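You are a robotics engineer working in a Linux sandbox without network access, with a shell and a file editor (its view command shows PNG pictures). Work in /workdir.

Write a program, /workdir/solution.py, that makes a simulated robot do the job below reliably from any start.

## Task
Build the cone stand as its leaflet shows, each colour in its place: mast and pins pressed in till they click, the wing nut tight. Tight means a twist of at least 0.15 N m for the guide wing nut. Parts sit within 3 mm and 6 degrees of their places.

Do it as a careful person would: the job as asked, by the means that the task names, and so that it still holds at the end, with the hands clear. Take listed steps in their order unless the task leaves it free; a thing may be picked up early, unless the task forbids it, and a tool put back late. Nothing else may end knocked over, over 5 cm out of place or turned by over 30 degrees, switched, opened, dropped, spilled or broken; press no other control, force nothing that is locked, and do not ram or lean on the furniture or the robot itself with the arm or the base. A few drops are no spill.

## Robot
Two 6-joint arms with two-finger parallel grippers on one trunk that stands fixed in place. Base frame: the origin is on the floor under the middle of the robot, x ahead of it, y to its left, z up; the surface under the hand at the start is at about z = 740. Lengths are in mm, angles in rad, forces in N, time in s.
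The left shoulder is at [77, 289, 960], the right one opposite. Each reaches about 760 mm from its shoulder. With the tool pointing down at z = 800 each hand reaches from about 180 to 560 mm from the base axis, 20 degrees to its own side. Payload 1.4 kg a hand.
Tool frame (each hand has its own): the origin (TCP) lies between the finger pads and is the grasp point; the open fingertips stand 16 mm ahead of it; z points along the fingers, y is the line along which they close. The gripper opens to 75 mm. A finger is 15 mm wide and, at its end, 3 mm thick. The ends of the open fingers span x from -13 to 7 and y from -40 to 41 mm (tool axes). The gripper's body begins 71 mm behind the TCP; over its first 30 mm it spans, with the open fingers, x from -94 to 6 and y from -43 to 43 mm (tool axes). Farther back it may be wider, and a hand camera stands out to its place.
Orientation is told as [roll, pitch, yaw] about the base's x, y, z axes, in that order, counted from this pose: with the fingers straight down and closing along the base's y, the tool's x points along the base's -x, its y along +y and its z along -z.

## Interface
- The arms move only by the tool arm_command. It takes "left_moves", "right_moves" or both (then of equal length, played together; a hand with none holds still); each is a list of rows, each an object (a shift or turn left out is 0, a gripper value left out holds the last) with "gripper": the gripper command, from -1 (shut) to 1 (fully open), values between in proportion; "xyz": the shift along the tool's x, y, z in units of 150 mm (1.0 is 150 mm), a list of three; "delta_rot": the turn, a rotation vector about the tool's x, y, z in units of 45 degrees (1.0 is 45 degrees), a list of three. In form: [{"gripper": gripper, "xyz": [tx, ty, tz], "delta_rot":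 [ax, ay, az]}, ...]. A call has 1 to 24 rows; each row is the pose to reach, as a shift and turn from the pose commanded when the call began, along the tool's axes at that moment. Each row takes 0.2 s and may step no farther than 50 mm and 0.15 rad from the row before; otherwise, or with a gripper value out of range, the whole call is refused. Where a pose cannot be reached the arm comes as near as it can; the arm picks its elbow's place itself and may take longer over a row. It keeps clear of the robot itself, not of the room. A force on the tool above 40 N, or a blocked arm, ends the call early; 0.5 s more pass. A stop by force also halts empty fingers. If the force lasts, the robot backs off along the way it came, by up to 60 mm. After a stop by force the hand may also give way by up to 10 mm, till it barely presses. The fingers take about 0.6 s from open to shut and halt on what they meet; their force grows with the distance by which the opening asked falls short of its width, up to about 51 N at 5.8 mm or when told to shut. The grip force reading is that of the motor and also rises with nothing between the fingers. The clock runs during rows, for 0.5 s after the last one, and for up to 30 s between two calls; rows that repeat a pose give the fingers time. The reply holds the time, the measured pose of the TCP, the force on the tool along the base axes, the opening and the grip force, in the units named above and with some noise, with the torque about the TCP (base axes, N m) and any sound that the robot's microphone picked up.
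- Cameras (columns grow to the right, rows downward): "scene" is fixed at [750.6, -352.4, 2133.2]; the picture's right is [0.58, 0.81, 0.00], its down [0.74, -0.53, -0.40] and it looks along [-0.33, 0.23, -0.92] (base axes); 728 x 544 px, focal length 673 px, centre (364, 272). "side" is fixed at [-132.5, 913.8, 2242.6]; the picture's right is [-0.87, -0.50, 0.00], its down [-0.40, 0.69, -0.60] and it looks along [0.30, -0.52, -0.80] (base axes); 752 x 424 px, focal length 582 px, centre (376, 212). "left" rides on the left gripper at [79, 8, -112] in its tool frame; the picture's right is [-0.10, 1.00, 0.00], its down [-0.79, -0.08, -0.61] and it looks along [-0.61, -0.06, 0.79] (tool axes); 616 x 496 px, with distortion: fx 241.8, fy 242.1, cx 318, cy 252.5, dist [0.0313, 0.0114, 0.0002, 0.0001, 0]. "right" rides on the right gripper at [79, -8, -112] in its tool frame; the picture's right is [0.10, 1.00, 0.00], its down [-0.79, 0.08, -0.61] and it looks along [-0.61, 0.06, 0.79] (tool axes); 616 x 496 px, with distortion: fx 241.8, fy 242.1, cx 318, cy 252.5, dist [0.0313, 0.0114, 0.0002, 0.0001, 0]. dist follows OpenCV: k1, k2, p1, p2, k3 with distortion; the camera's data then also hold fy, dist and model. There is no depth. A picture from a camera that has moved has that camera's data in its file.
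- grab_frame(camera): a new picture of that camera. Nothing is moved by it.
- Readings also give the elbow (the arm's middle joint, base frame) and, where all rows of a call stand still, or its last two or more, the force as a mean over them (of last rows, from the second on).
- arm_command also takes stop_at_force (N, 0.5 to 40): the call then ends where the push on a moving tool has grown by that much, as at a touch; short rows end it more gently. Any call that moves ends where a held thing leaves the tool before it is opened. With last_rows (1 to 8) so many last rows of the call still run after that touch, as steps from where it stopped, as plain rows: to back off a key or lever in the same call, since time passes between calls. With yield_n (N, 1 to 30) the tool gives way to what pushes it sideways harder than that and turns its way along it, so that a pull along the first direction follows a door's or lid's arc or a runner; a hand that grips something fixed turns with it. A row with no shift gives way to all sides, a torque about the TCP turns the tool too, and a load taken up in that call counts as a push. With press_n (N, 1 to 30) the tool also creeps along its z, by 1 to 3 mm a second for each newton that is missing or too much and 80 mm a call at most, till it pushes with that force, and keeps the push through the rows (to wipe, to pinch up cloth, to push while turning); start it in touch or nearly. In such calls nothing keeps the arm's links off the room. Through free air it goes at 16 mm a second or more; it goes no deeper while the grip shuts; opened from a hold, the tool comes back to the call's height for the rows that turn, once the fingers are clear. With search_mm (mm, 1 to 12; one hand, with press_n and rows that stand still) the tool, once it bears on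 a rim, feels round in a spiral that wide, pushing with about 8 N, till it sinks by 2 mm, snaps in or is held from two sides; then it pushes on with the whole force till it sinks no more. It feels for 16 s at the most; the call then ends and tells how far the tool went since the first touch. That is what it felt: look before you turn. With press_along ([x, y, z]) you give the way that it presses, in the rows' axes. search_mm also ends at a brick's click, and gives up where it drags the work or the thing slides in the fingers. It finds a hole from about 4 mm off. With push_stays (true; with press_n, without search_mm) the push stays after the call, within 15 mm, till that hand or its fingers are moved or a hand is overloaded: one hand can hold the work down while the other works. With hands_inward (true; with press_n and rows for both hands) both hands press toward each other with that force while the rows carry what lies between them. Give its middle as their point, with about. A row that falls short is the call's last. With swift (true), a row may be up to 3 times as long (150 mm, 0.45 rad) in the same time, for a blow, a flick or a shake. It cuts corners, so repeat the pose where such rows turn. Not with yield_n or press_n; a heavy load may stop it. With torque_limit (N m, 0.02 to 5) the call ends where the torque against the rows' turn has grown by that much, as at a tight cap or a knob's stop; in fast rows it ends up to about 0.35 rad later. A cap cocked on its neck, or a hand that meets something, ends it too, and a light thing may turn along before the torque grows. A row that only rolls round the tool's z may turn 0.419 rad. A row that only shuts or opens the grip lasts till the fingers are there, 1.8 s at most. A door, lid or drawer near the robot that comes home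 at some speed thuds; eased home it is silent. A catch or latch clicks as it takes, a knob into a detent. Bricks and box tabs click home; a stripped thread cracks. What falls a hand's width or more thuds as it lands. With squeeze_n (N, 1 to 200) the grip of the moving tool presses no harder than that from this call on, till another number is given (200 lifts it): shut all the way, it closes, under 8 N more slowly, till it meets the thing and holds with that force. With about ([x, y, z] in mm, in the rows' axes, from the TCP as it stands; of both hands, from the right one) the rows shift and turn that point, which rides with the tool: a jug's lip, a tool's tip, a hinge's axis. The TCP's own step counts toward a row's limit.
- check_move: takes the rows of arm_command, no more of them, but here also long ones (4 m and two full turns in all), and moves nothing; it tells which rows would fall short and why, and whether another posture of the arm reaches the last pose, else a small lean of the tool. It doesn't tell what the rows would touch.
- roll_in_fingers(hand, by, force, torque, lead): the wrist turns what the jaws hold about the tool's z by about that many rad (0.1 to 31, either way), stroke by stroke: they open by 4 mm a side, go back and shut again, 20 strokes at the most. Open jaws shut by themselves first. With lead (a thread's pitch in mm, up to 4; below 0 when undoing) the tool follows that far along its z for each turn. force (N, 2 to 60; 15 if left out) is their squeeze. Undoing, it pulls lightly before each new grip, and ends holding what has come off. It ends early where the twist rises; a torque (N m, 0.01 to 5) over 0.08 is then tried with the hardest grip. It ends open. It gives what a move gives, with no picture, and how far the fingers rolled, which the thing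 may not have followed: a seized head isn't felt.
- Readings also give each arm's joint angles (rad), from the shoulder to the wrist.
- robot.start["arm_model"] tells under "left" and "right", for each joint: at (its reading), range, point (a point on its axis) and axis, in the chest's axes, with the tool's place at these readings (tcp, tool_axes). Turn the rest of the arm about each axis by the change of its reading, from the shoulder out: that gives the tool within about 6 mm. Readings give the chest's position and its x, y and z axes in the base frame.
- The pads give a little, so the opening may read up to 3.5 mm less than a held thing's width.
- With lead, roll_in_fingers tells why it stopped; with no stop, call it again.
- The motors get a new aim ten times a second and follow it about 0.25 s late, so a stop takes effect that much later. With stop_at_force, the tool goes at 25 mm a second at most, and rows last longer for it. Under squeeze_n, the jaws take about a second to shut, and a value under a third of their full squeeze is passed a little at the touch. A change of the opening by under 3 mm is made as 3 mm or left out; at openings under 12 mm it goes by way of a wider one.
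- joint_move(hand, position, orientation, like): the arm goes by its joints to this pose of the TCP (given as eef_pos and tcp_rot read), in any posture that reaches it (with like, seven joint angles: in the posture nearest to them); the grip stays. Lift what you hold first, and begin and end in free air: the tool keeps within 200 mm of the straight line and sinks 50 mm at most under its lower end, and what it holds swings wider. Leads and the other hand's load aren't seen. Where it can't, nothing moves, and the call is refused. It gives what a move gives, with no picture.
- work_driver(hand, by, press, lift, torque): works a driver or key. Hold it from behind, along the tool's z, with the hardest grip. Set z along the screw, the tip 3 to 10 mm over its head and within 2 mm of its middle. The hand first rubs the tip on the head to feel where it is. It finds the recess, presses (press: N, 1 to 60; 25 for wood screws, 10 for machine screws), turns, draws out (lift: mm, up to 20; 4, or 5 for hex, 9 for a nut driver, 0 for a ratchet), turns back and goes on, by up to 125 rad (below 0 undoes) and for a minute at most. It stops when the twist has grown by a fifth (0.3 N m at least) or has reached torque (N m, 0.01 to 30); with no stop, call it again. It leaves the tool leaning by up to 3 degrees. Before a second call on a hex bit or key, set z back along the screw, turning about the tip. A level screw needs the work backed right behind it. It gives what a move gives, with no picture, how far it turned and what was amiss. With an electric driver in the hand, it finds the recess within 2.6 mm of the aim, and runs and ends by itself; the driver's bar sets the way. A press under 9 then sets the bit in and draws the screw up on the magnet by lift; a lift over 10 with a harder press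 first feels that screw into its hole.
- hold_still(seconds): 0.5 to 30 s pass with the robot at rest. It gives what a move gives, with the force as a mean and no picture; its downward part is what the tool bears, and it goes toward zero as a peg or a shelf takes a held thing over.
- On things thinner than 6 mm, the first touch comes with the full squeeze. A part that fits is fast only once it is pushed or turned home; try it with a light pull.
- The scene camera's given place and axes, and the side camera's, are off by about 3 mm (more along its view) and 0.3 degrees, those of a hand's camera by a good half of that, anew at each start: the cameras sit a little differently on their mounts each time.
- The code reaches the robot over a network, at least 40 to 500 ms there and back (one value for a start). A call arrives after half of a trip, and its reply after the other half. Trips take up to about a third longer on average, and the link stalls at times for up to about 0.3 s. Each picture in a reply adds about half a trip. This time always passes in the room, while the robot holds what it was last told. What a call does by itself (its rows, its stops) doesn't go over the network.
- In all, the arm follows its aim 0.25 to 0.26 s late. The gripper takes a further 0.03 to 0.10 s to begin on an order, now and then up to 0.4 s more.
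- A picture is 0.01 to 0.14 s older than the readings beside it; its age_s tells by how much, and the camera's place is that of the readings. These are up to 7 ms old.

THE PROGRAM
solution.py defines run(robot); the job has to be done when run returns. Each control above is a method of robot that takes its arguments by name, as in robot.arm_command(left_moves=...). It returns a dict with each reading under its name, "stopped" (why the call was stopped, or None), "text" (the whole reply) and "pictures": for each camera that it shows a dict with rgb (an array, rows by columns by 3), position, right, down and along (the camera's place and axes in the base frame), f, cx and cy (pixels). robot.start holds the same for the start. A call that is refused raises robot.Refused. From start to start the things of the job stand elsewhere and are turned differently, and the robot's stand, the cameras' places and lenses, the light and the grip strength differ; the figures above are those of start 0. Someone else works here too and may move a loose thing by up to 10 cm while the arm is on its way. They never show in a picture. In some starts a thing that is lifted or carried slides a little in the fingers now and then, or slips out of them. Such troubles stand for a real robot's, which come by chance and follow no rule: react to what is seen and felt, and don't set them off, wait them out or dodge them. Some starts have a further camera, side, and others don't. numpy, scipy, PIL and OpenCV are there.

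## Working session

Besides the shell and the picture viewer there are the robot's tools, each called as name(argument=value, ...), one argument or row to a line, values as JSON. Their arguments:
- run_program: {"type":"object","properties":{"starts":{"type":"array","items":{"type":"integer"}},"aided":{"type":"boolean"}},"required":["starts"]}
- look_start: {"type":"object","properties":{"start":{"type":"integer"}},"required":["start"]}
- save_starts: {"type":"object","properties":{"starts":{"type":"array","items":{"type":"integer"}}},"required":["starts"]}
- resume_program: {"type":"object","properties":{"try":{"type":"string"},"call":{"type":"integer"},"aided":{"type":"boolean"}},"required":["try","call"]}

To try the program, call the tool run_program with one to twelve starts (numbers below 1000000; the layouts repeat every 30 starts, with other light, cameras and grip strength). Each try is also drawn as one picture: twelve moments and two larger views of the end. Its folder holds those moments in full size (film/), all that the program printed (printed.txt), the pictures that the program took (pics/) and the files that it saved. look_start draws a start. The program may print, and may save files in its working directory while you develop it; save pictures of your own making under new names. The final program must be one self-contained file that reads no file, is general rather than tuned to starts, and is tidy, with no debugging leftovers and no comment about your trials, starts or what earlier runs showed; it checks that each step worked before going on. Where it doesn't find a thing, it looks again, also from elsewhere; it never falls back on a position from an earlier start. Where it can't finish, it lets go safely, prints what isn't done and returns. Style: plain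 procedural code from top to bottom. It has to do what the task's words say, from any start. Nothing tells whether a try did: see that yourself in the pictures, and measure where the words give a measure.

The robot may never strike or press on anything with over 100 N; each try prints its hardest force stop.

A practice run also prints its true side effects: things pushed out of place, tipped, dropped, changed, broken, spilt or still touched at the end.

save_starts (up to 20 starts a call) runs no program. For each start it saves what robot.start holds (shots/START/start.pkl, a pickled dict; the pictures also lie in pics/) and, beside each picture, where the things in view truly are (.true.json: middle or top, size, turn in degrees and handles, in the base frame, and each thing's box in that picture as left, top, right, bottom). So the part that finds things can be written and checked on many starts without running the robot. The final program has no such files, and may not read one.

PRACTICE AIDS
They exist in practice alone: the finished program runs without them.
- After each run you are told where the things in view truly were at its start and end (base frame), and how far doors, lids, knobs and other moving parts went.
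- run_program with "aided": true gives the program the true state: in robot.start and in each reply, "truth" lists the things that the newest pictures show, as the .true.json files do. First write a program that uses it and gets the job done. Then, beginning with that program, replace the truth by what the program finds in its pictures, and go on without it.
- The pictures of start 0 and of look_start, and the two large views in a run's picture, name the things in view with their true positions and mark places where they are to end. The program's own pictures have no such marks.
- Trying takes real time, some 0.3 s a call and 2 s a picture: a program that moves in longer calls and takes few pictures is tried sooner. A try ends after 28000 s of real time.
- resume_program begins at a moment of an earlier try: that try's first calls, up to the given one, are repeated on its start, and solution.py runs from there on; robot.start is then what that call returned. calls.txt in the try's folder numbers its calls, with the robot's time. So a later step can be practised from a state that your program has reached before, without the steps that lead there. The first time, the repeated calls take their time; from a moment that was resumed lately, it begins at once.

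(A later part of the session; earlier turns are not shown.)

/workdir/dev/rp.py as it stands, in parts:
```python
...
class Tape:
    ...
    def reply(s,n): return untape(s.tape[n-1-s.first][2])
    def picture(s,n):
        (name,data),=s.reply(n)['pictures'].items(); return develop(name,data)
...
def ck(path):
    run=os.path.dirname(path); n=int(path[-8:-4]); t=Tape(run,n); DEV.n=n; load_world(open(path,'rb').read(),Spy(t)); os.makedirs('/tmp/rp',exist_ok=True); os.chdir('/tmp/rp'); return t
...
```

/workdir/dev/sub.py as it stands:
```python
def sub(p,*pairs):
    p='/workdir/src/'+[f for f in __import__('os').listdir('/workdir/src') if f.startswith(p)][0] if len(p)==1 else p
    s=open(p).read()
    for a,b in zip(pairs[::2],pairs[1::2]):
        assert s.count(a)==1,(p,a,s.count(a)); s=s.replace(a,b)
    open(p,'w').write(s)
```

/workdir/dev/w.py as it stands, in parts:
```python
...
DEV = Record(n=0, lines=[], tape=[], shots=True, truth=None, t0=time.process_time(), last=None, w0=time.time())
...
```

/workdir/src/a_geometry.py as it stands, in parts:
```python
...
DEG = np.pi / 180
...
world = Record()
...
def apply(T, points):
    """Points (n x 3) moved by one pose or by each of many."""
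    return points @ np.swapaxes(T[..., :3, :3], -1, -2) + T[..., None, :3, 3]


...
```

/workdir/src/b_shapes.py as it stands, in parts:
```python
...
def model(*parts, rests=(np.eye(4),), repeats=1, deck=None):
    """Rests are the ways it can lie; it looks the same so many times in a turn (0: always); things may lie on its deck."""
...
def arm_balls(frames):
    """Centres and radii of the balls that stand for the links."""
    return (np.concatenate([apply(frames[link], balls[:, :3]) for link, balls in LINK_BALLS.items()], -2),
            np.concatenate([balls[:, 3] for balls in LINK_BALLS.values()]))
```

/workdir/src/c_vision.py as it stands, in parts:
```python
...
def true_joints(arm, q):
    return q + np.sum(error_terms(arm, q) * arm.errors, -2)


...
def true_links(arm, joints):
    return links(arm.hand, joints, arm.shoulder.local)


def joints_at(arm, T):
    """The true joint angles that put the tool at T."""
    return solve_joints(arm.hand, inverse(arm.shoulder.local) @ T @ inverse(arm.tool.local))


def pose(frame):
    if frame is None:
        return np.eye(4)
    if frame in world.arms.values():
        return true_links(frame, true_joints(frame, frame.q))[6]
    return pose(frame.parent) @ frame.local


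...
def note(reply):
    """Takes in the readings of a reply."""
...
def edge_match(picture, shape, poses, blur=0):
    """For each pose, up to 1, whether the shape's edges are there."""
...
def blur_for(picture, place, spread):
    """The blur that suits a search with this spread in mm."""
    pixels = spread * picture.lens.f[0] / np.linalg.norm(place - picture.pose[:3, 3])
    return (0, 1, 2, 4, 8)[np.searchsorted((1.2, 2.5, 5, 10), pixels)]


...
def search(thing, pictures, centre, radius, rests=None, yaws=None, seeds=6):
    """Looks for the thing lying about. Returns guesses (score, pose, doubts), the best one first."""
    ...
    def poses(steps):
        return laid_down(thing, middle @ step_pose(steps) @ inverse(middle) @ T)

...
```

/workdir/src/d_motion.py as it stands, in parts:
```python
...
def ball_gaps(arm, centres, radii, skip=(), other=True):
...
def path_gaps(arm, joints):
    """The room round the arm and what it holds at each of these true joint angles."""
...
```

run_program(
  starts=[1,2,3,5,6,7,8,9,10,14,22,25],
)

```text
start 1: the program did not end by itself; ended at 72 s after 21 calls; force stops 0; side effects: none; picture: runs/029_start1/film.png
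truly, at the start (base frame, mm): stand base middle [480.0, -98.0, 762.0], turned -89.0 degrees; cone dish middle [228.0, 158.0, 748.0], turned -5.0 degrees; felt pad middle [365.0, -313.0, 760.0], turned -180.0 degrees; cone holder middle [456.0, -352.0, 773.0], turned 3.0 degrees; topstitch cone middle [476.0, 266.0, 798.0], turned -101.0 degrees; cone dish middle [357.0, 126.0, 748.0], turned 170.0 degrees; felt pad middle [365.0, -385.0, 760.0], turned -180.0 degrees; cone holder middle [484.0, -534.0, 765.0], turned -141.0 degrees; topstitch cone middle [624.0, 270.0, 798.0], turned 153.0 degrees; cone dish middle [513.0, 135.0, 748.0], turned -170.0 degrees; felt pad middle [365.0, -457.0, 760.0], turned -180.0 degrees; cone holder middle [285.0, -318.0, 773.0], turned 39.0 degrees; topstitch cone middle [254.0, 267.0, 798.0], turned -135.0 degrees; mast collar middle [230.0, -426.0, 751.0], turned 80.0 degrees; thread guide middle [326.0, -74.0, 758.0], turned -86.0 degrees; brass washer middle [285.0, -385.0, 758.0], turned -180.0 degrees
truly, at the end (base frame, mm): stand base middle [480.0, -98.0, 762.0], turned -89.0 degrees; cone dish middle [228.0, 158.0, 748.0], turned -5.0 degrees; felt pad middle [365.0, -313.0, 760.0], turned -180.0 degrees; cone holder middle [456.0, -352.0, 773.0], turned 3.0 degrees; topstitch cone middle [476.0, 266.0, 798.0], turned -101.0 degrees; cone dish middle [357.0, 126.0, 748.0], turned 170.0 degrees; felt pad middle [365.0, -385.0, 760.0], turned -180.0 degrees; cone holder middle [484.0, -534.0, 765.0], turned -141.0 degrees; topstitch cone middle [624.0, 270.0, 798.0], turned 153.0 degrees; cone dish middle [513.0, 135.0, 748.0], turned -170.0 degrees; felt pad middle [365.0, -457.0, 760.0], turned -180.0 degrees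; cone holder middle [285.0, -318.0, 773.0], turned 39.0 degrees; topstitch cone middle [254.0, 267.0, 798.0], turned -135.0 degrees; mast collar middle [230.0, -426.0, 751.0], turned 80.0 degrees; thread guide middle [326.0, -74.0, 758.0], turned -86.0 degrees; brass washer middle [285.0, -385.0, 758.0], turned -180.0 degrees

start 2: the program ran to its end; ended at 119 s after 26 calls; force stops 0; side effects: none; picture: runs/029_start2/film.png
truly, at the start (base frame, mm): stand base middle [528.0, -34.0, 762.0], turned -87.0 degrees; cone dish middle [320.0, 174.0, 748.0], turned -103.0 degrees; felt pad middle [415.0, -263.0, 760.0], turned 180.0 degrees; cone holder middle [271.0, -319.0, 765.0], turned -61.0 degrees; topstitch cone middle [457.0, 334.0, 798.0], turned -179.0 degrees; cone dish middle [442.0, 200.0, 748.0], turned -178.0 degrees; felt pad middle [415.0, -335.0, 760.0], turned 180.0 degrees; cone holder middle [692.0, -429.0, 765.0], turned -110.0 degrees; topstitch cone middle [682.0, 193.0, 798.0], turned 68.0 degrees; cone dish middle [549.0, 246.0, 748.0], turned 90.0 degrees; felt pad middle [415.0, -407.0, 760.0], turned 180.0 degrees; cone holder middle [487.0, -251.0, 773.0], turned 163.0 degrees; topstitch cone middle [332.0, 312.0, 798.0], turned -168.0 degrees; mast collar middle [306.0, -181.0, 747.0], turned 66.0 degrees; thread guide middle [370.0, -33.0, 758.0], turned -94.0 degrees; brass washer middle [335.0, -335.0, 758.0], turned 180.0 degrees
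truly, at the end (base frame, mm): stand base middle [528.0, -34.0, 762.0], turned -87.0 degrees; cone dish middle [320.0, 174.0, 748.0], turned -103.0 degrees; felt pad middle [415.0, -263.0, 760.0], turned 180.0 degrees; cone holder middle [271.0, -319.0, 765.0], turned -61.0 degrees; topstitch cone middle [457.0, 334.0, 798.0], turned -179.0 degrees; cone dish middle [442.0, 200.0, 748.0], turned -178.0 degrees; felt pad middle [415.0, -335.0, 760.0], turned 180.0 degrees; cone holder middle [692.0, -429.0, 765.0], turned -110.0 degrees; topstitch cone middle [682.0, 193.0, 798.0], turned 68.0 degrees; cone dish middle [549.0, 246.0, 748.0], turned 90.0 degrees; felt pad middle [415.0, -407.0, 760.0], turned 180.0 degrees; cone holder middle [487.0, -251.0, 773.0], turned 163.0 degrees; topstitch cone middle [332.0, 312.0, 798.0], turned -168.0 degrees; mast collar middle [306.0, -181.0, 747.0], turned 66.0 degrees; thread guide middle [370.0, -33.0, 758.0], turned -94.0 degrees; brass washer middle [335.0, -335.0, 758.0], turned 180.0 degrees

start 3: the program ran to its end; ended at 125 s after 28 calls; force stops 0; side effects: none; picture: runs/029_start3/film.png
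truly, at the start (base frame, mm): stand base middle [429.0, -93.0, 762.0], turned -93.0 degrees; cone dish middle [218.0, 126.0, 748.0], turned -180.0 degrees; felt pad middle [315.0, -313.0, 760.0], turned 180.0 degrees; cone holder middle [179.0, -462.0, 770.0], turned 10.0 degrees; topstitch cone middle [405.0, 239.0, 798.0], turned -74.0 degrees; cone dish middle [328.0, 125.0, 748.0], turned -168.0 degrees; felt pad middle [315.0, -385.0, 760.0], turned 180.0 degrees; cone holder middle [290.0, -237.0, 765.0], turned -116.0 degrees; topstitch cone middle [586.0, 243.0, 798.0], turned 143.0 degrees; cone dish middle [449.0, 134.0, 748.0], turned -172.0 degrees; felt pad middle [315.0, -457.0, 760.0], turned 180.0 degrees; cone holder middle [391.0, -481.0, 773.0], turned -79.0 degrees; topstitch cone middle [281.0, 239.0, 798.0], turned 165.0 degrees; mast collar middle [629.0, -419.0, 747.0], turned -117.0 degrees; thread guide middle [279.0, -81.0, 758.0], turned -91.0 degrees; brass washer middle [235.0, -385.0, 758.0], turned 180.0 degrees
truly, at the end (base frame, mm): stand base middle [429.0, -93.0, 762.0], turned -93.0 degrees; cone dish middle [218.0, 126.0, 748.0], turned -180.0 degrees; felt pad middle [315.0, -313.0, 760.0], turned 180.0 degrees; cone holder middle [179.0, -462.0, 770.0], turned 10.0 degrees; topstitch cone middle [405.0, 239.0, 798.0], turned -74.0 degrees; cone dish middle [328.0, 125.0, 748.0], turned -168.0 degrees; felt pad middle [315.0, -385.0, 760.0], turned 180.0 degrees; cone holder middle [290.0, -237.0, 765.0], turned -116.0 degrees; topstitch cone middle [586.0, 243.0, 798.0], turned 143.0 degrees; cone dish middle [449.0, 134.0, 748.0], turned -172.0 degrees; felt pad middle [315.0, -457.0, 760.0], turned 180.0 degrees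; cone holder middle [391.0, -481.0, 773.0], turned -79.0 degrees; topstitch cone middle [281.0, 239.0, 798.0], turned 165.0 degrees; mast collar middle [629.0, -419.0, 747.0], turned -117.0 degrees; thread guide middle [279.0, -81.0, 758.0], turned -91.0 degrees; brass washer middle [235.0, -385.0, 758.0], turned 180.0 degrees

start 5: the program did not end by itself; ended at 106 s after 21 calls; force stops 0; side effects: none; picture: runs/029_start5/film.png
truly, at the start (base frame, mm): stand base middle [536.0, -110.0, 762.0], turned -85.0 degrees; cone dish middle [322.0, 116.0, 748.0], turned 178.0 degrees; felt pad middle [415.0, -313.0, 760.0], turned 180.0 degrees; cone holder middle [660.0, -440.0, 765.0], turned 102.0 degrees; topstitch cone middle [541.0, 271.0, 798.0], turned -165.0 degrees; cone dish middle [433.0, 124.0, 748.0], turned -178.0 degrees; felt pad middle [415.0, -385.0, 760.0], turned 180.0 degrees; cone holder middle [324.0, -504.0, 770.0], turned -1.0 degrees; topstitch cone middle [709.0, 213.0, 798.0], turned -145.0 degrees; cone dish middle [569.0, 155.0, 748.0], turned -167.0 degrees; felt pad middle [415.0, -457.0, 760.0], turned 180.0 degrees; cone holder middle [276.0, -319.0, 769.0], turned 97.0 degrees; topstitch cone middle [356.0, 230.0, 798.0], turned -4.0 degrees; mast collar middle [397.0, -225.0, 747.0], turned -173.0 degrees; thread guide middle [369.0, -75.0, 758.0], turned -93.0 degrees; brass washer middle [335.0, -385.0, 758.0], turned 180.0 degrees
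truly, at the end (base frame, mm): stand base middle [536.0, -110.0, 762.0], turned -85.0 degrees; cone dish middle [322.0, 116.0, 748.0], turned 178.0 degrees; felt pad middle [415.0, -313.0, 760.0], turned 180.0 degrees; cone holder middle [660.0, -440.0, 765.0], turned 102.0 degrees; topstitch cone middle [541.0, 271.0, 798.0], turned -165.0 degrees; cone dish middle [433.0, 124.0, 748.0], turned -178.0 degrees; felt pad middle [415.0, -385.0, 760.0], turned 180.0 degrees; cone holder middle [324.0, -504.0, 770.0], turned -1.0 degrees; topstitch cone middle [709.0, 213.0, 798.0], turned -145.0 degrees; cone dish middle [569.0, 155.0, 748.0], turned -167.0 degrees; felt pad middle [415.0, -457.0, 760.0], turned 180.0 degrees; cone holder middle [276.0, -319.0, 769.0], turned 97.0 degrees; topstitch cone middle [356.0, 230.0, 798.0], turned -4.0 degrees; mast collar middle [397.0, -225.0, 747.0], turned -173.0 degrees; thread guide middle [369.0, -75.0, 758.0], turned -93.0 degrees; brass washer middle [335.0, -385.0, 758.0], turned 180.0 degrees

start 6: the program ran to its end; ended at 115 s after 27 calls; force stops 0; side effects: none; picture: runs/029_start6/film.png
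truly, at the start (base frame, mm): stand base middle [573.0, 83.0, 762.0], turned -91.0 degrees; cone dish middle [381.0, 305.0, 748.0], turned 8.0 degrees; felt pad middle [465.0, -113.0, 760.0], turned 180.0 degrees; cone holder middle [735.0, -201.0, 765.0], turned 34.0 degrees; topstitch cone middle [521.0, 431.0, 798.0], turned 30.0 degrees; cone dish middle [493.0, 294.0, 748.0], turned -179.0 degrees; felt pad middle [465.0, -185.0, 760.0], turned 180.0 degrees; cone holder middle [479.0, -348.0, 765.0], turned -43.0 degrees; topstitch cone middle [638.0, 453.0, 798.0], turned -137.0 degrees; cone dish middle [617.0, 328.0, 748.0], turned 0.0 degrees; felt pad middle [465.0, -257.0, 760.0], turned 180.0 degrees; cone holder middle [552.0, -310.0, 769.0], turned 21.0 degrees; topstitch cone middle [395.0, 434.0, 798.0], turned 163.0 degrees; mast collar middle [406.0, -83.0, 755.0], turned -173.0 degrees; thread guide middle [418.0, 116.0, 758.0], turned -87.0 degrees; brass washer middle [385.0, -185.0, 758.0], turned 180.0 degrees
truly, at the end (base frame, mm): stand base middle [573.0, 83.0, 762.0], turned -91.0 degrees; cone dish middle [381.0, 305.0, 748.0], turned 8.0 degrees; felt pad middle [465.0, -113.0, 760.0], turned 180.0 degrees; cone holder middle [735.0, -201.0, 765.0], turned 34.0 degrees; topstitch cone middle [521.0, 431.0, 798.0], turned 30.0 degrees; cone dish middle [493.0, 294.0, 748.0], turned -179.0 degrees; felt pad middle [465.0, -185.0, 760.0], turned 180.0 degrees; cone holder middle [479.0, -348.0, 765.0], turned -43.0 degrees; topstitch cone middle [638.0, 453.0, 798.0], turned -137.0 degrees; cone dish middle [617.0, 328.0, 748.0], turned 0.0 degrees; felt pad middle [465.0, -257.0, 760.0], turned 180.0 degrees; cone holder middle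 [552.0, -310.0, 769.0], turned 21.0 degrees; topstitch cone middle [395.0, 434.0, 798.0], turned 163.0 degrees; mast collar middle [406.0, -83.0, 755.0], turned -173.0 degrees; thread guide middle [418.0, 116.0, 758.0], turned -87.0 degrees; brass washer middle [385.0, -185.0, 758.0], turned 180.0 degrees

start 7: the program ran to its end; ended at 112 s after 29 calls; force stops 0; side effects: none; picture: runs/029_start7/film.png
truly, at the start (base frame, mm): stand base middle [487.0, -45.0, 762.0], turned -90.0 degrees; cone dish middle [282.0, 133.0, 748.0], turned 123.0 degrees; felt pad middle [371.0, -244.0, 760.0], turned -179.0 degrees; cone holder middle [226.0, -347.0, 765.0], turned -165.0 degrees; topstitch cone middle [342.0, 296.0, 798.0], turned -138.0 degrees; cone dish middle [408.0, 172.0, 748.0], turned 172.0 degrees; felt pad middle [372.0, -316.0, 760.0], turned -179.0 degrees; cone holder middle [326.0, -464.0, 765.0], turned -103.0 degrees; topstitch cone middle [458.0, 304.0, 798.0], turned -31.0 degrees; cone dish middle [539.0, 197.0, 748.0], turned -175.0 degrees; felt pad middle [372.0, -388.0, 760.0], turned -179.0 degrees; cone holder middle [464.0, -467.0, 765.0], turned -144.0 degrees; topstitch cone middle [251.0, 320.0, 798.0], turned 88.0 degrees; mast collar middle [253.0, -249.0, 755.0], turned -44.0 degrees; thread guide middle [335.0, -81.0, 758.0], turned -95.0 degrees; brass washer middle [292.0, -317.0, 758.0], turned -179.0 degrees
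truly, at the end (base frame, mm): stand base middle [487.0, -45.0, 762.0], turned -90.0 degrees; cone dish middle [282.0, 133.0, 748.0], turned 123.0 degrees; felt pad middle [371.0, -244.0, 760.0], turned -179.0 degrees; cone holder middle [226.0, -347.0, 765.0], turned -165.0 degrees; topstitch cone middle [342.0, 296.0, 798.0], turned -138.0 degrees; cone dish middle [408.0, 172.0, 748.0], turned 172.0 degrees; felt pad middle [372.0, -316.0, 760.0], turned -179.0 degrees; cone holder middle [326.0, -464.0, 765.0], turned -103.0 degrees; topstitch cone middle [458.0, 304.0, 798.0], turned -31.0 degrees; cone dish middle [539.0, 197.0, 748.0], turned -175.0 degrees; felt pad middle [372.0, -388.0, 760.0], turned -179.0 degrees; cone holder middle [464.0, -467.0, 765.0], turned -144.0 degrees; topstitch cone middle [251.0, 320.0, 798.0], turned 88.0 degrees; mast collar middle [253.0, -249.0, 755.0], turned -44.0 degrees; thread guide middle [335.0, -81.0, 758.0], turned -95.0 degrees; brass washer middle [292.0, -317.0, 758.0], turned -179.0 degrees

start 8: the program did not end by itself; ended at 90 s after 23 calls; force stops 0; side effects: none; picture: runs/029_start8/film.png
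truly, at the start (base frame, mm): stand base middle [531.0, 75.0, 762.0], turned -90.0 degrees; cone dish middle [356.0, 225.0, 748.0], turned -100.0 degrees; felt pad middle [415.0, -163.0, 760.0], turned 180.0 degrees; cone holder middle [491.0, -138.0, 773.0], turned 40.0 degrees; topstitch cone middle [460.0, 341.0, 798.0], turned -177.0 degrees; cone dish middle [722.0, 317.0, 748.0], turned 56.0 degrees; felt pad middle [415.0, -235.0, 760.0], turned 180.0 degrees; cone holder middle [501.0, -270.0, 773.0], turned 120.0 degrees; topstitch cone middle [524.0, 427.0, 798.0], turned -69.0 degrees; cone dish middle [585.0, 307.0, 748.0], turned 160.0 degrees; felt pad middle [415.0, -307.0, 760.0], turned 180.0 degrees; cone holder middle [630.0, -303.0, 765.0], turned -14.0 degrees; topstitch cone middle [352.0, 402.0, 798.0], turned -105.0 degrees; mast collar middle [330.0, -377.0, 747.0], turned -15.0 degrees; thread guide middle [365.0, 51.0, 758.0], turned -89.0 degrees; brass washer middle [335.0, -235.0, 758.0], turned 180.0 degrees
truly, at the end (base frame, mm): stand base middle [531.0, 75.0, 762.0], turned -90.0 degrees; cone dish middle [356.0, 225.0, 748.0], turned -100.0 degrees; felt pad middle [415.0, -163.0, 760.0], turned 180.0 degrees; cone holder middle [491.0, -138.0, 773.0], turned 40.0 degrees; topstitch cone middle [460.0, 341.0, 798.0], turned -177.0 degrees; cone dish middle [722.0, 317.0, 748.0], turned 56.0 degrees; felt pad middle [415.0, -235.0, 760.0], turned 180.0 degrees; cone holder middle [501.0, -270.0, 773.0], turned 120.0 degrees; topstitch cone middle [524.0, 427.0, 798.0], turned -69.0 degrees; cone dish middle [585.0, 307.0, 748.0], turned 160.0 degrees; felt pad middle [415.0, -307.0, 760.0], turned 180.0 degrees; cone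 holder middle [630.0, -303.0, 765.0], turned -14.0 degrees; topstitch cone middle [352.0, 402.0, 798.0], turned -105.0 degrees; mast collar middle [330.0, -377.0, 747.0], turned -15.0 degrees; thread guide middle [365.0, 51.0, 758.0], turned -89.0 degrees; brass washer middle [335.0, -235.0, 758.0], turned 180.0 degrees

start 9: the program ran to its end; ended at 113 s after 28 calls; force stops 0; side effects: none; picture: runs/029_start9/film.png
truly, at the start (base frame, mm): stand base middle [489.0, 21.0, 762.0], turned -89.0 degrees; cone dish middle [281.0, 222.0, 748.0], turned -71.0 degrees; felt pad middle [365.0, -213.0, 760.0], turned -180.0 degrees; cone holder middle [433.0, -266.0, 773.0], turned 4.0 degrees; topstitch cone middle [427.0, 369.0, 798.0], turned 20.0 degrees; cone dish middle [402.0, 245.0, 748.0], turned -176.0 degrees; felt pad middle [365.0, -285.0, 760.0], turned -180.0 degrees; cone holder middle [639.0, -295.0, 765.0], turned -51.0 degrees; topstitch cone middle [622.0, 358.0, 798.0], turned -36.0 degrees; cone dish middle [517.0, 250.0, 748.0], turned 169.0 degrees; felt pad middle [365.0, -357.0, 760.0], turned -180.0 degrees; cone holder middle [505.0, -421.0, 765.0], turned -14.0 degrees; topstitch cone middle [274.0, 337.0, 798.0], turned -129.0 degrees; mast collar middle [310.0, -173.0, 752.0], turned 179.0 degrees; thread guide middle [344.0, -1.0, 754.0], turned 96.0 degrees; brass washer middle [285.0, -285.0, 758.0], turned -180.0 degrees
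truly, at the end (base frame, mm): stand base middle [489.0, 21.0, 762.0], turned -89.0 degrees; cone dish middle [281.0, 222.0, 748.0], turned -71.0 degrees; felt pad middle [365.0, -213.0, 760.0], turned -180.0 degrees; cone holder middle [433.0, -266.0, 773.0], turned 4.0 degrees; topstitch cone middle [427.0, 369.0, 798.0], turned 20.0 degrees; cone dish middle [402.0, 245.0, 748.0], turned -176.0 degrees; felt pad middle [365.0, -285.0, 760.0], turned -180.0 degrees; cone holder middle [639.0, -295.0, 765.0], turned -51.0 degrees; topstitch cone middle [622.0, 358.0, 798.0], turned -36.0 degrees; cone dish middle [517.0, 250.0, 748.0], turned 169.0 degrees; felt pad middle [365.0, -357.0, 760.0], turned -180.0 degrees; cone holder middle [505.0, -421.0, 765.0], turned -14.0 degrees; topstitch cone middle [274.0, 337.0, 798.0], turned -129.0 degrees; mast collar middle [310.0, -173.0, 752.0], turned 179.0 degrees; thread guide middle [344.0, -1.0, 754.0], turned 96.0 degrees; brass washer middle [285.0, -285.0, 758.0], turned -180.0 degrees
ther
    p=look_at(arm,c,d,ds,steep=0.85)
  File "solution.py", line 1376, in look_at
    travel(arm, joints[i])
    ~~~~~~^^^^^^^^^^^^^^^^
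  File "solution.py", line 1302, in travel
    if not play(arm, np.vstack([np.vstack([leg, leg[-1]]) for leg in legs]), opening)['stopped']:
           ~~~~^^^^^^^^^^^^^^^^^^^^^^^^^^^^^^^^^^^^^^^^^^^^^^^^^^^^^^^^^^^^^^^^^^^^^^
  File "solution.py", line 1278, in play
    reply = command(arm, np.array(commands), opening, **options)
  File "solution.py", line 1259, in command
    raise Trouble(f'a move of the {arm.hand} arm was refused ({refusal})')
<run_path>.Trouble: a move of the right arm was refused (row 1 steps farther than a row can; nothing moved)

start 10: the program ran to its end; ended at 118 s after 28 calls; force stops 0; side effects: none; picture: runs/029_start10/film.png
truly, at the start (base frame, mm): stand base middle [531.0, -119.0, 762.0], turned -91.0 degrees; cone dish middle [335.0, 79.0, 748.0], turned -172.0 degrees; felt pad middle [415.0, -313.0, 760.0], turned 180.0 degrees; cone holder middle [678.0, -409.0, 765.0], turned 174.0 degrees; topstitch cone middle [388.0, 278.0, 798.0], turned -91.0 degrees; cone dish middle [450.0, 105.0, 748.0], turned 179.0 degrees; felt pad middle [415.0, -385.0, 760.0], turned 180.0 degrees; cone holder middle [310.0, -261.0, 769.0], turned 110.0 degrees; topstitch cone middle [765.0, 165.0, 798.0], turned -2.0 degrees; cone dish middle [555.0, 145.0, 748.0], turned -91.0 degrees; felt pad middle [415.0, -457.0, 760.0], turned 180.0 degrees; cone holder middle [488.0, -344.0, 773.0], turned -172.0 degrees; topstitch cone middle [331.0, 200.0, 798.0], turned 2.0 degrees; mast collar middle [399.0, -539.0, 747.0], turned 91.0 degrees; thread guide middle [383.0, -99.0, 758.0], turned -87.0 degrees; brass washer middle [335.0, -385.0, 758.0], turned 180.0 degrees
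truly, at the end (base frame, mm): stand base middle [531.0, -119.0, 762.0], turned -91.0 degrees; cone dish middle [335.0, 79.0, 748.0], turned -172.0 degrees; felt pad middle [415.0, -313.0, 760.0], turned 180.0 degrees; cone holder middle [678.0, -409.0, 765.0], turned 174.0 degrees; topstitch cone middle [388.0, 278.0, 798.0], turned -91.0 degrees; cone dish middle [450.0, 105.0, 748.0], turned 179.0 degrees; felt pad middle [415.0, -385.0, 760.0], turned 180.0 degrees; cone holder middle [310.0, -261.0, 769.0], turned 110.0 degrees; topstitch cone middle [765.0, 165.0, 798.0], turned -2.0 degrees; cone dish middle [555.0, 145.0, 748.0], turned -91.0 degrees; felt pad middle [415.0, -457.0, 760.0], turned 180.0 degrees; cone holder middle [488.0, -344.0, 773.0], turned -172.0 degrees; topstitch cone middle [331.0, 200.0, 798.0], turned 2.0 degrees; mast collar middle [399.0, -539.0, 747.0], turned 91.0 degrees; thread guide middle [383.0, -99.0, 758.0], turned -87.0 degrees; brass washer middle [335.0, -385.0, 758.0], turned 180.0 degrees

start 14: the program did not end by itself; ended at 91 s after 22 calls; force stops 0; side effects: none; picture: runs/029_start14/film.png
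truly, at the start (base frame, mm): stand base middle [493.0, -103.0, 762.0], turned -87.0 degrees; cone dish middle [295.0, 147.0, 748.0], turned -179.0 degrees; felt pad middle [365.0, -313.0, 760.0], turned 180.0 degrees; cone holder middle [257.0, -511.0, 769.0], turned 87.0 degrees; topstitch cone middle [384.0, 247.0, 798.0], turned -78.0 degrees; cone dish middle [408.0, 119.0, 748.0], turned 165.0 degrees; felt pad middle [365.0, -385.0, 760.0], turned 180.0 degrees; cone holder middle [254.0, -228.0, 765.0], turned 96.0 degrees; topstitch cone middle [549.0, 228.0, 798.0], turned -97.0 degrees; cone dish middle [530.0, 110.0, 748.0], turned 174.0 degrees; felt pad middle [365.0, -457.0, 760.0], turned 180.0 degrees; cone holder middle [653.0, -375.0, 765.0], turned -62.0 degrees; topstitch cone middle [282.0, 243.0, 798.0], turned 176.0 degrees; mast collar middle [488.0, -427.0, 755.0], turned 131.0 degrees; thread guide middle [354.0, -141.0, 755.0], turned 89.0 degrees; brass washer middle [285.0, -385.0, 758.0], turned 180.0 degrees
truly, at the end (base frame, mm): stand base middle [493.0, -103.0, 762.0], turned -87.0 degrees; cone dish middle [295.0, 147.0, 748.0], turned -179.0 degrees; felt pad middle [365.0, -313.0, 760.0], turned 180.0 degrees; cone holder middle [257.0, -511.0, 769.0], turned 87.0 degrees; topstitch cone middle [384.0, 247.0, 798.0], turned -78.0 degrees; cone dish middle [408.0, 119.0, 748.0], turned 165.0 degrees; felt pad middle [365.0, -385.0, 760.0], turned 180.0 degrees; cone holder middle [254.0, -228.0, 765.0], turned 96.0 degrees; topstitch cone middle [549.0, 228.0, 798.0], turned -97.0 degrees; cone dish middle [530.0, 110.0, 748.0], turned 174.0 degrees; felt pad middle [365.0, -457.0, 760.0], turned 180.0 degrees; cone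 holder middle [653.0, -375.0, 765.0], turned -62.0 degrees; topstitch cone middle [282.0, 243.0, 798.0], turned 176.0 degrees; mast collar middle [488.0, -427.0, 755.0], turned 131.0 degrees; thread guide middle [354.0, -141.0, 755.0], turned 89.0 degrees; brass washer middle [285.0, -385.0, 758.0], turned 180.0 degrees

start 22: the program ran to its end; ended at 123 s after 28 calls; force stops 0; side effects: none; picture: runs/029_start22/film.png
truly, at the start (base frame, mm): stand base middle [588.0, -38.0, 762.0], turned -93.0 degrees; cone dish middle [375.0, 137.0, 748.0], turned 130.0 degrees; felt pad middle [465.0, -263.0, 760.0], turned 180.0 degrees; cone holder middle [552.0, -263.0, 773.0], turned 180.0 degrees; topstitch cone middle [486.0, 296.0, 798.0], turned -64.0 degrees; cone dish middle [498.0, 179.0, 748.0], turned -179.0 degrees; felt pad middle [465.0, -335.0, 760.0], turned 180.0 degrees; cone holder middle [323.0, -351.0, 769.0], turned 165.0 degrees; topstitch cone middle [716.0, 320.0, 798.0], turned -58.0 degrees; cone dish middle [608.0, 192.0, 748.0], turned -90.0 degrees; felt pad middle [465.0, -407.0, 760.0], turned 180.0 degrees; cone holder middle [734.0, -416.0, 765.0], turned 149.0 degrees; topstitch cone middle [381.0, 280.0, 798.0], turned 115.0 degrees; mast collar middle [567.0, -489.0, 747.0], turned -131.0 degrees; thread guide middle [432.0, -76.0, 758.0], turned -94.0 degrees; brass washer middle [385.0, -335.0, 758.0], turned 180.0 degrees
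truly, at the end (base frame, mm): stand base middle [588.0, -38.0, 762.0], turned -93.0 degrees; cone dish middle [375.0, 137.0, 748.0], turned 130.0 degrees; felt pad middle [465.0, -263.0, 760.0], turned 180.0 degrees; cone holder middle [552.0, -263.0, 773.0], turned 180.0 degrees; topstitch cone middle [486.0, 296.0, 798.0], turned -64.0 degrees; cone dish middle [498.0, 179.0, 748.0], turned -179.0 degrees; felt pad middle [465.0, -335.0, 760.0], turned 180.0 degrees; cone holder middle [323.0, -351.0, 769.0], turned 165.0 degrees; topstitch cone middle [716.0, 320.0, 798.0], turned -58.0 degrees; cone dish middle [608.0, 192.0, 748.0], turned -90.0 degrees; felt pad middle [465.0, -407.0, 760.0], turned 180.0 degrees; cone holder middle [734.0, -416.0, 765.0], turned 149.0 degrees; topstitch cone middle [381.0, 280.0, 798.0], turned 115.0 degrees; mast collar middle [567.0, -489.0, 747.0], turned -131.0 degrees; thread guide middle [432.0, -76.0, 758.0], turned -94.0 degrees; brass washer middle [385.0, -335.0, 758.0], turned 180.0 degrees

start 25: the program ran to its end; ended at 155 s after 39 calls; force stops 0; side effects: none; picture: runs/029_start25/film.png
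truly, at the start (base frame, mm): stand base middle [431.0, 20.0, 762.0], turned -88.0 degrees; cone dish middle [217.0, 187.0, 748.0], turned -86.0 degrees; felt pad middle [315.0, -213.0, 760.0], turned 180.0 degrees; cone holder middle [404.0, -276.0, 773.0], turned 130.0 degrees; topstitch cone middle [233.0, 291.0, 798.0], turned 80.0 degrees; cone dish middle [358.0, 236.0, 748.0], turned -164.0 degrees; felt pad middle [315.0, -285.0, 760.0], turned 180.0 degrees; cone holder middle [396.0, -424.0, 765.0], turned 107.0 degrees; topstitch cone middle [580.0, 316.0, 798.0], turned 88.0 degrees; cone dish middle [471.0, 230.0, 748.0], turned 180.0 degrees; felt pad middle [315.0, -357.0, 760.0], turned 180.0 degrees; cone holder middle [619.0, -326.0, 765.0], turned 152.0 degrees; topstitch cone middle [409.0, 354.0, 798.0], turned 83.0 degrees; mast collar middle [217.0, -412.0, 747.0], turned -108.0 degrees; thread guide middle [283.0, 19.0, 756.0], turned 92.0 degrees; brass washer middle [235.0, -285.0, 758.0], turned 180.0 degrees
truly, at the end (base frame, mm): stand base middle [431.0, 20.0, 762.0], turned -88.0 degrees; cone dish middle [217.0, 187.0, 748.0], turned -86.0 degrees; felt pad middle [310.0, -222.0, 760.0], turned 179.0 degrees; cone holder middle [397.0, -287.0, 773.0], turned 129.0 degrees; topstitch cone middle [233.0, 291.0, 798.0], turned 80.0 degrees; cone dish middle [358.0, 236.0, 748.0], turned -164.0 degrees; felt pad middle [308.0, -294.0, 760.0], turned 179.0 degrees; cone holder middle [396.0, -424.0, 765.0], turned 107.0 degrees; topstitch cone middle [580.0, 316.0, 798.0], turned 88.0 degrees; cone dish middle [471.0, 230.0, 748.0], turned 180.0 degrees; felt pad middle [307.0, -366.0, 760.0], turned 179.0 degrees; cone holder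 middle [619.0, -326.0, 765.0], turned 152.0 degrees; topstitch cone middle [409.0, 354.0, 798.0], turned 83.0 degrees; mast collar middle [217.0, -413.0, 747.0], turned -106.0 degrees; thread guide middle [283.0, 19.0, 756.0], turned 92.0 degrees; brass washer middle [228.0, -292.0, 758.0], turned 179.0 degrees
```

```bash
cd /workdir; for s in 1 5 8 14; do echo "== $s"; cat runs/029_start$s/printed.txt | tail -3; ls runs/029_start$s | tr '\n' ' ' | cut -c1-300; echo; tail -2 runs/029_start$s/log.txt | cut -c1-150; done; free -m; for s in 2 3 6 7 10 22 25; do grep -h "CHECKPOINT end" runs/029_start$s/log.txt; done; grep -B6 -A1 REFUSED runs/029_start9/log.txt | cut -c1-200; dmesg 2>/dev/null | tail -5; cat /sys/fs/cgroup/memory.events 2>/dev/null; cat /sys/fs/cgroup/memory.max /sys/fs/cgroup/memory.peak 2>/dev/null; ls -l --time-style=full-iso runs/029_start*/film.png | awk '{print $7,$9}'
```

```text
== 1
calls.txt ck_0019.bin film film.png log.txt o0005_scene.jpg o0008_left.jpg o0010_left.jpg o0012_left.jpg o0015_right.jpg o0017_right.jpg o0019_right.jpg pics printed.txt solution.py 

[19]   fit right pin:0.29/91
[19] CHECKPOINT survey cpu 28 wall 160
== 5
calls.txt ck_0018.bin ck_0020.bin film film.png log.txt o0004_scene.jpg o0007_left.jpg o0009_left.jpg o0011_left.jpg o0014_right.jpg o0016_right.jpg o0018_right.jpg pics printed.txt solution.py 

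[19]     r 18  t 99.5 [134.6, -561.8, 1141.7] F [0.8, -0.4, -3.1] M [-0.06, 0.0, 0.05] w 75.0 0.0
[20] CHECKPOINT scene cpu 51 wall 413
== 8
calls.txt ck_0019.bin ck_0022.bin film film.png log.txt o0004_scene.jpg o0007_left.jpg o0009_left.jpg o0011_left.jpg o0015_right.jpg o0017_right.jpg o0019_right.jpg pics printed.txt solution.py 

[21]     r 12  t 78.0 [129.3, -562.4, 1142.1] F [1.0, 0.6, -2.1] M [-0.1, -0.03, -0.05] w 74.9 0.0
[22] CHECKPOINT scene cpu 31 wall 224
== 14
calls.txt ck_0019.bin ck_0021.bin film film.png log.txt o0005_scene.jpg o0008_left.jpg o0010_left.jpg o0012_left.jpg o0015_right.jpg o0017_right.jpg o0019_right.jpg pics printed.txt solution.py 

[20]     r 18  t 83.4 [132.5, -566.6, 1150.5] F [1.4, 0.9, -2.0] M [-0.07, -0.07, -0.01] w 74.9 0.1
[21] CHECKPOINT scene cpu 33 wall 247
               total        used        free      shared  buff/cache   available
Mem:            3984         281        3802          13          50        3703
Swap:              0           0           0
[26] CHECKPOINT end cpu 60 wall 474
[28] CHECKPOINT end cpu 60 wall 486
[27] CHECKPOINT end cpu 55 wall 452
[29] CHECKPOINT end cpu 54 wall 440
[28] CHECKPOINT end cpu 56 wall 469
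[28] CHECKPOINT end cpu 58 wall 460
[39] CHECKPOINT end cpu 66 wall 520
[25]   fit right 
[25] CHECKPOINT look 0 cpu 38 wall 248
[25] close 0.6087881381524667
[26]     r 19  t 92.6 [235.8, -309.8, 831.2] F [3.2, -1.3, -1.8] M [-0.05, -0.08, -0.06] w 75.0 0.1
[27]   fit right pin:0.22/48 pin:0.02/32
[27] CHECKPOINT more 0 cpu 59 wall 399
[28] REFUSED arm_command row 1 steps farther than a row can; nothing moved
[28] Traceback (most recent call last):
00:00:00.000000000 runs/029_start1/film.png
00:00:00.000000000 runs/029_start10/film.png
00:00:00.000000000 runs/029_start14/film.png
00:00:00.000000000 runs/029_start2/film.png
00:00:00.000000000 runs/029_start22/film.png
00:00:00.000000000 runs/029_start25/film.png
00:00:00.000000000 runs/029_start3/film.png
00:00:00.000000000 runs/029_start5/film.png
00:00:00.000000000 runs/029_start6/film.png
00:00:00.000000000 runs/029_start7/film.png
00:00:00.000000000 runs/029_start8/film.png
00:00:00.000000000 runs/029_start9/film.png
```

```bash
cd /workdir/dev && sed -n '/CHECKPOINT survey/,$p' ../runs/029_start9/log.txt | cut -c1-200 | head -14; cat > t1.py <<'E'
import rp,resource
rss=lambda:resource.getrusage(0).ru_maxrss//1024
print('base',rss())
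t=ck('/workdir/runs/029_start9/ck_0027.bin')
arm=world.arms['right']; print(arm.q/DEG,arm.lead/DEG,arm.errors/DEG)
name,k,rep=t.tape[27]; r=k['right_moves']; print(len(r),[np.round(np.r_[np.array(x['xyz'])*150,np.array(x['delta_rot'])*45],1).tolist() for x in r[:3]])
print(t.reply(26)['text']); print(t.reply(27)['pictures']['right']['position'],t.reply(27)['pictures']['right'].get('age_s'))
t=ck('/workdir/runs/029_start9/ck_0025.bin'); note(t.reply(26)); arm=world.arms['right']; print(arm.q/DEG)
t=ck(sorted(glob.glob('/workdir/runs/029_start2/ck_*'))[1]); p=t.picture(DEV.n); print(p.name,rss()); nut,=[t for t in world.things if t.kind=='nut']; t0=time.time()
search(nut,[p],pose(world.base)[:3,3]+(0,-260,0),(330,260),rests=nut.model.rests[:2],seeds=25); print(rss(),time.time()-t0)
E
OMP_NUM_THREADS=1 python3 t1.py
```

```text
[20] CHECKPOINT survey cpu 30 wall 166
[21]     r 11  t 74.8 [374.6, -399.7, 1017.2] F [0.2, 1.0, -2.2] M [-0.03, -0.05, -0.1] w 75.0 0.1
[22]     r 11  t 82.0 [131.6, -566.8, 1148.0] F [2.3, -0.4, -2.5] M [-0.07, -0.05, -0.04] w 75.0 0.0
[23] CHECKPOINT scene cpu 35 wall 234
[23] cand 0.44 [ 234.72 -289.    746.9 ]
[23] cand 0.42 [ 553.87 -185.21  749.83]
[23] cand 0.39 [ 485.1  -120.03  766.82]
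[24]     r 15  t 88.7 [252.6, -341.0, 803.9] F [-0.8, -1.2, 3.1] M [0.08, 0.08, 0.01] w 75.0 0.0
[25]   fit right 
[25] CHECKPOINT look 0 cpu 38 wall 248
[25] close 0.6087881381524667
[26]     r 19  t 92.6 [235.8, -309.8, 831.2] F [3.2, -1.3, -1.8] M [-0.05, -0.08, -0.06] w 75.0 0.1
[27]   fit right pin:0.22/48 pin:0.02/32
[27] CHECKPOINT more 0 cpu 59 wall 399
base 88
[ -6.56 -20.51 156.44  26.34  92.36  23.03] [  1.34  -5.35   1.47   1.3   -5.44 -15.96] [[-0.48  0.14  0.04  3.01 -2.04 -0.85]
 [ 0.    0.04 -0.01  0.42  0.58  0.  ]
 [ 0.15  0.08  0.01  0.05  0.05  0.01]
 [ 0.01  0.01  0.01 -0.   -0.03  0.  ]]
17 [[-1.6, -4.7, 3.4, 4.7, 1.0, 11.4], [-4.6, -9.9, 7.5, 9.6, 1.1, 22.7], [-4.0, -11.8, 8.1, 12.6, 1.3, 28.0]]
t: 92.6
left_eef_pos: [305.6, 391.7, 1128.6]
left_tcp_rot: [0.002, -0.837, 0.352]
left_ft_force: [0.2, -1.8, -1.4]
left_moment: [0.05, -0.05, 0.09]
left_width: 75.0
left_finger_force: 0.0
left_joint angles: [-0.358, -0.489, 0.0, 1.763, 1.028, 1.567, -0.003]
left_elbow: [-36.9, 264.1, 1192.9]
right_eef_pos: [235.8, -309.8, 831.2]
right_tcp_rot: [0.087, -0.3, -0.536]
right_ft_force: [3.2, -1.3, -1.8]
right_moment: [-0.05, -0.08, -0.06]
right_width: 75.0
right_finger_force: 0.1
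right_joint angles: [-0.115, -0.356, 0.0, 2.731, 0.457, 1.611, 0.401]
right_elbow: [-12.0, -292.0, 1206.8]
right hand out of reach, approached as far as the arm can: row 9 (row 9: the arm would meet the robot's body; short by 5.0 mm and 0.105 rad)
right joints allow a turn about the tool's z of: [0.698, 0.0]
chest position: [-0.1, -0.0, 959.8]
chest axes: [[1.0, 0.0, 0.0], [0.0, 1.0, 0.0], [0.0, 0.0, 1.0]]
[ 133.3 -269.7  914.2] 0.025
[ -6.56 -20.51 156.44  26.34  92.36  23.03]Traceback (most recent call last):
  File "/workdir/dev/t1.py", line 9, in <module>
    t=ck(sorted(glob.glob('/workdir/runs/029_start2/ck_*'))[1]); p=t.picture(DEV.n); print(p.name,rss()); nut,=[t for t in world.things if t.kind=='nut']; t0=time.time()
                ^^^^
NameError: name 'glob' is not defined. Did you forget to import 'glob'?
```

```bash
cd /workdir/dev && cat > e1.py <<'E'
from sub import sub
sub('d','''    arm.lead = np.zeros(6) if reply['stopped'] else commands[-1] - arm.q
''','''    if 'out of reach' in reply['text'] and abs(commands[-1] - arm.q - arm.lead).max() > 0:
        reply['stopped'] = reply['stopped'] or 'short'
    arm.lead = np.zeros(6) if reply['stopped'] else commands[-1] - arm.q
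'''.replace(" and abs(commands[-1] - arm.q - arm.lead).max() > 0",""),
'''    centres, radii = arm_balls(true_links(arm, joints_at(arm, tools)))
    centres, radii = np.concatenate([apply(tools, balls[:, :3]), centres], 1), np.r_[balls[:, 3], radii + berth]
    return ball_gaps(arm, centres, radii, skip, other)
''','''    frames = true_links(arm, joints_at(arm, tools))
    hand, (centres, radii) = apply(tools, balls[:, :3]), arm_balls(frames)
    own = np.concatenate([apply(frames[0], COLUMN), apply(frames[1], LINK_BALLS[1][:, :3])], 1)
    gaps = (np.linalg.norm(hand[:, ::-3, None] - own[:, None], axis=3).min(2) - balls[::-3, 3]).min(1) - 62
    return np.minimum(gaps, ball_gaps(arm, np.concatenate([hand, centres], 1), np.r_[balls[:, 3], radii + berth], skip, other))
''')
sub('b','''LINK_BALLS = {1''','''COLUMN = np.outer((-90, -45, 0), (0, 0, 1.0))
LINK_BALLS = {1''')
sub('c','''def colour_match(''','''def in_lots(function, poses):
    """Keeps the arrays small."""
    return np.concatenate([function(lot) for lot in np.array_split(poses, 1 + len(poses) // 300)])


def colour_match(''',
'''    scores = 0
    for picture in pictures:
        blur = blur_for(picture, poses[0, :3, 3], spread)
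        scores = scores + 0.5 * colour_match(picture, shape, poses, blur // 2) + edge_match(picture, shape, poses, blur)
''','''    scores = 0
    for picture in pictures:
        blur = blur_for(picture, poses[0, :3, 3], spread)
        scores += in_lots(lambda lot: 0.5 * colour_match(picture, shape, lot, blur // 2) + edge_match(picture, shape, lot, blur), poses)
''','''            scores = sum(colour_match(picture, shape, poses, blur_for(picture, likely[0], pitch / 2), 24) for picture in pictures)
''','''            scores = in_lots(lambda lot: sum(colour_match(picture, shape, lot, blur_for(picture, likely[0], pitch / 2), 24)
                                             for picture in pictures), poses)
''','found += [(scores[i], poses[i], rest','found += [(scores[i], poses[i].copy(), rest')
E
python3 e1.py; cat > t1.py <<'E'
import rp,resource,glob
rss=lambda:resource.getrusage(0).ru_maxrss//1024
t=ck('/workdir/runs/029_start9/ck_0027.bin'); arm=world.arms['right']; print(path_gaps(arm,true_joints(arm,arm.q)[None]))
t=ck(sorted(glob.glob('/workdir/runs/029_start2/ck_*'))[1]); p=t.picture(DEV.n); print(p.name,rss()); nut,=[t for t in world.things if t.kind=='nut']; t0=time.time()
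search(nut,[p],pose(world.base)[:3,3]+(0,-260,0),(330,260),rests=nut.model.rests[:2],seeds=25); print(rss(),time.time()-t0)
E
OMP_NUM_THREADS=1 python3 t1.py; grep -h "cand\|close" ../runs/029_start*/log.txt | tr '\n' ';' | cut -c1-2500
```

```text
[-6.68]
scene 132
152 2.363970994949341
[21] cand 0.52 [ 310.61 -485.26  756.49];[21] cand 0.51 [ 263.67 -277.1   747.1 ];[21] cand 0.40 [ 462.5  -257.94  764.39];[23] close 0.7593727053437074;[20] cand 0.54 [ 482.46 -443.76  756.49];[20] cand 0.46 [ 526.6  -185.1   764.41];[20] cand 0.37 [ 600.39 -439.61  749.32];[22] close 0.6617607852692429;[21] cand 0.55 [ 320.4  -224.02  747.1 ];[21] cand 0.43 [ 513.06 -176.76  766.44];[21] cand 0.42 [ 344.93 -168.01  747.1 ];[23] close 0.5531948439741075;[22] cand 0.46 [ 511.67 -186.85  750.6 ];[22] cand 0.45 [ 332.12 -423.25  747.1 ];[22] cand 0.41 [ 447.7  -118.36  770.45];[25] close 0.3751802427077507;[33] close 0.6640655635257677;[20] cand 0.50 [ 269.74 -543.78  747.1 ];[20] cand 0.45 [ 353.62 -223.46  765.75];[20] cand 0.42 [ 500.01 -291.01  750.52];[22] close 0.7318218673210749;[21] cand 0.53 [ 357.28 -331.38  747.1 ];[21] cand 0.39 [650.19 -82.16 751.45];[21] cand 0.36 [337.25  -4.44 747.1 ];[23] close 0.6876532054250962;[22] cand 0.61 [ 243.06 -450.18  747.1 ];[22] cand 0.56 [ 264.79 -254.22  754.78];[24] close 0.6637315087005117;[23] cand 0.44 [ 234.72 -289.    746.9 ];[23] cand 0.42 [ 553.87 -185.21  749.83];[23] cand 0.39 [ 485.1  -120.03  766.82];[25] close 0.6087881381524667;
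```

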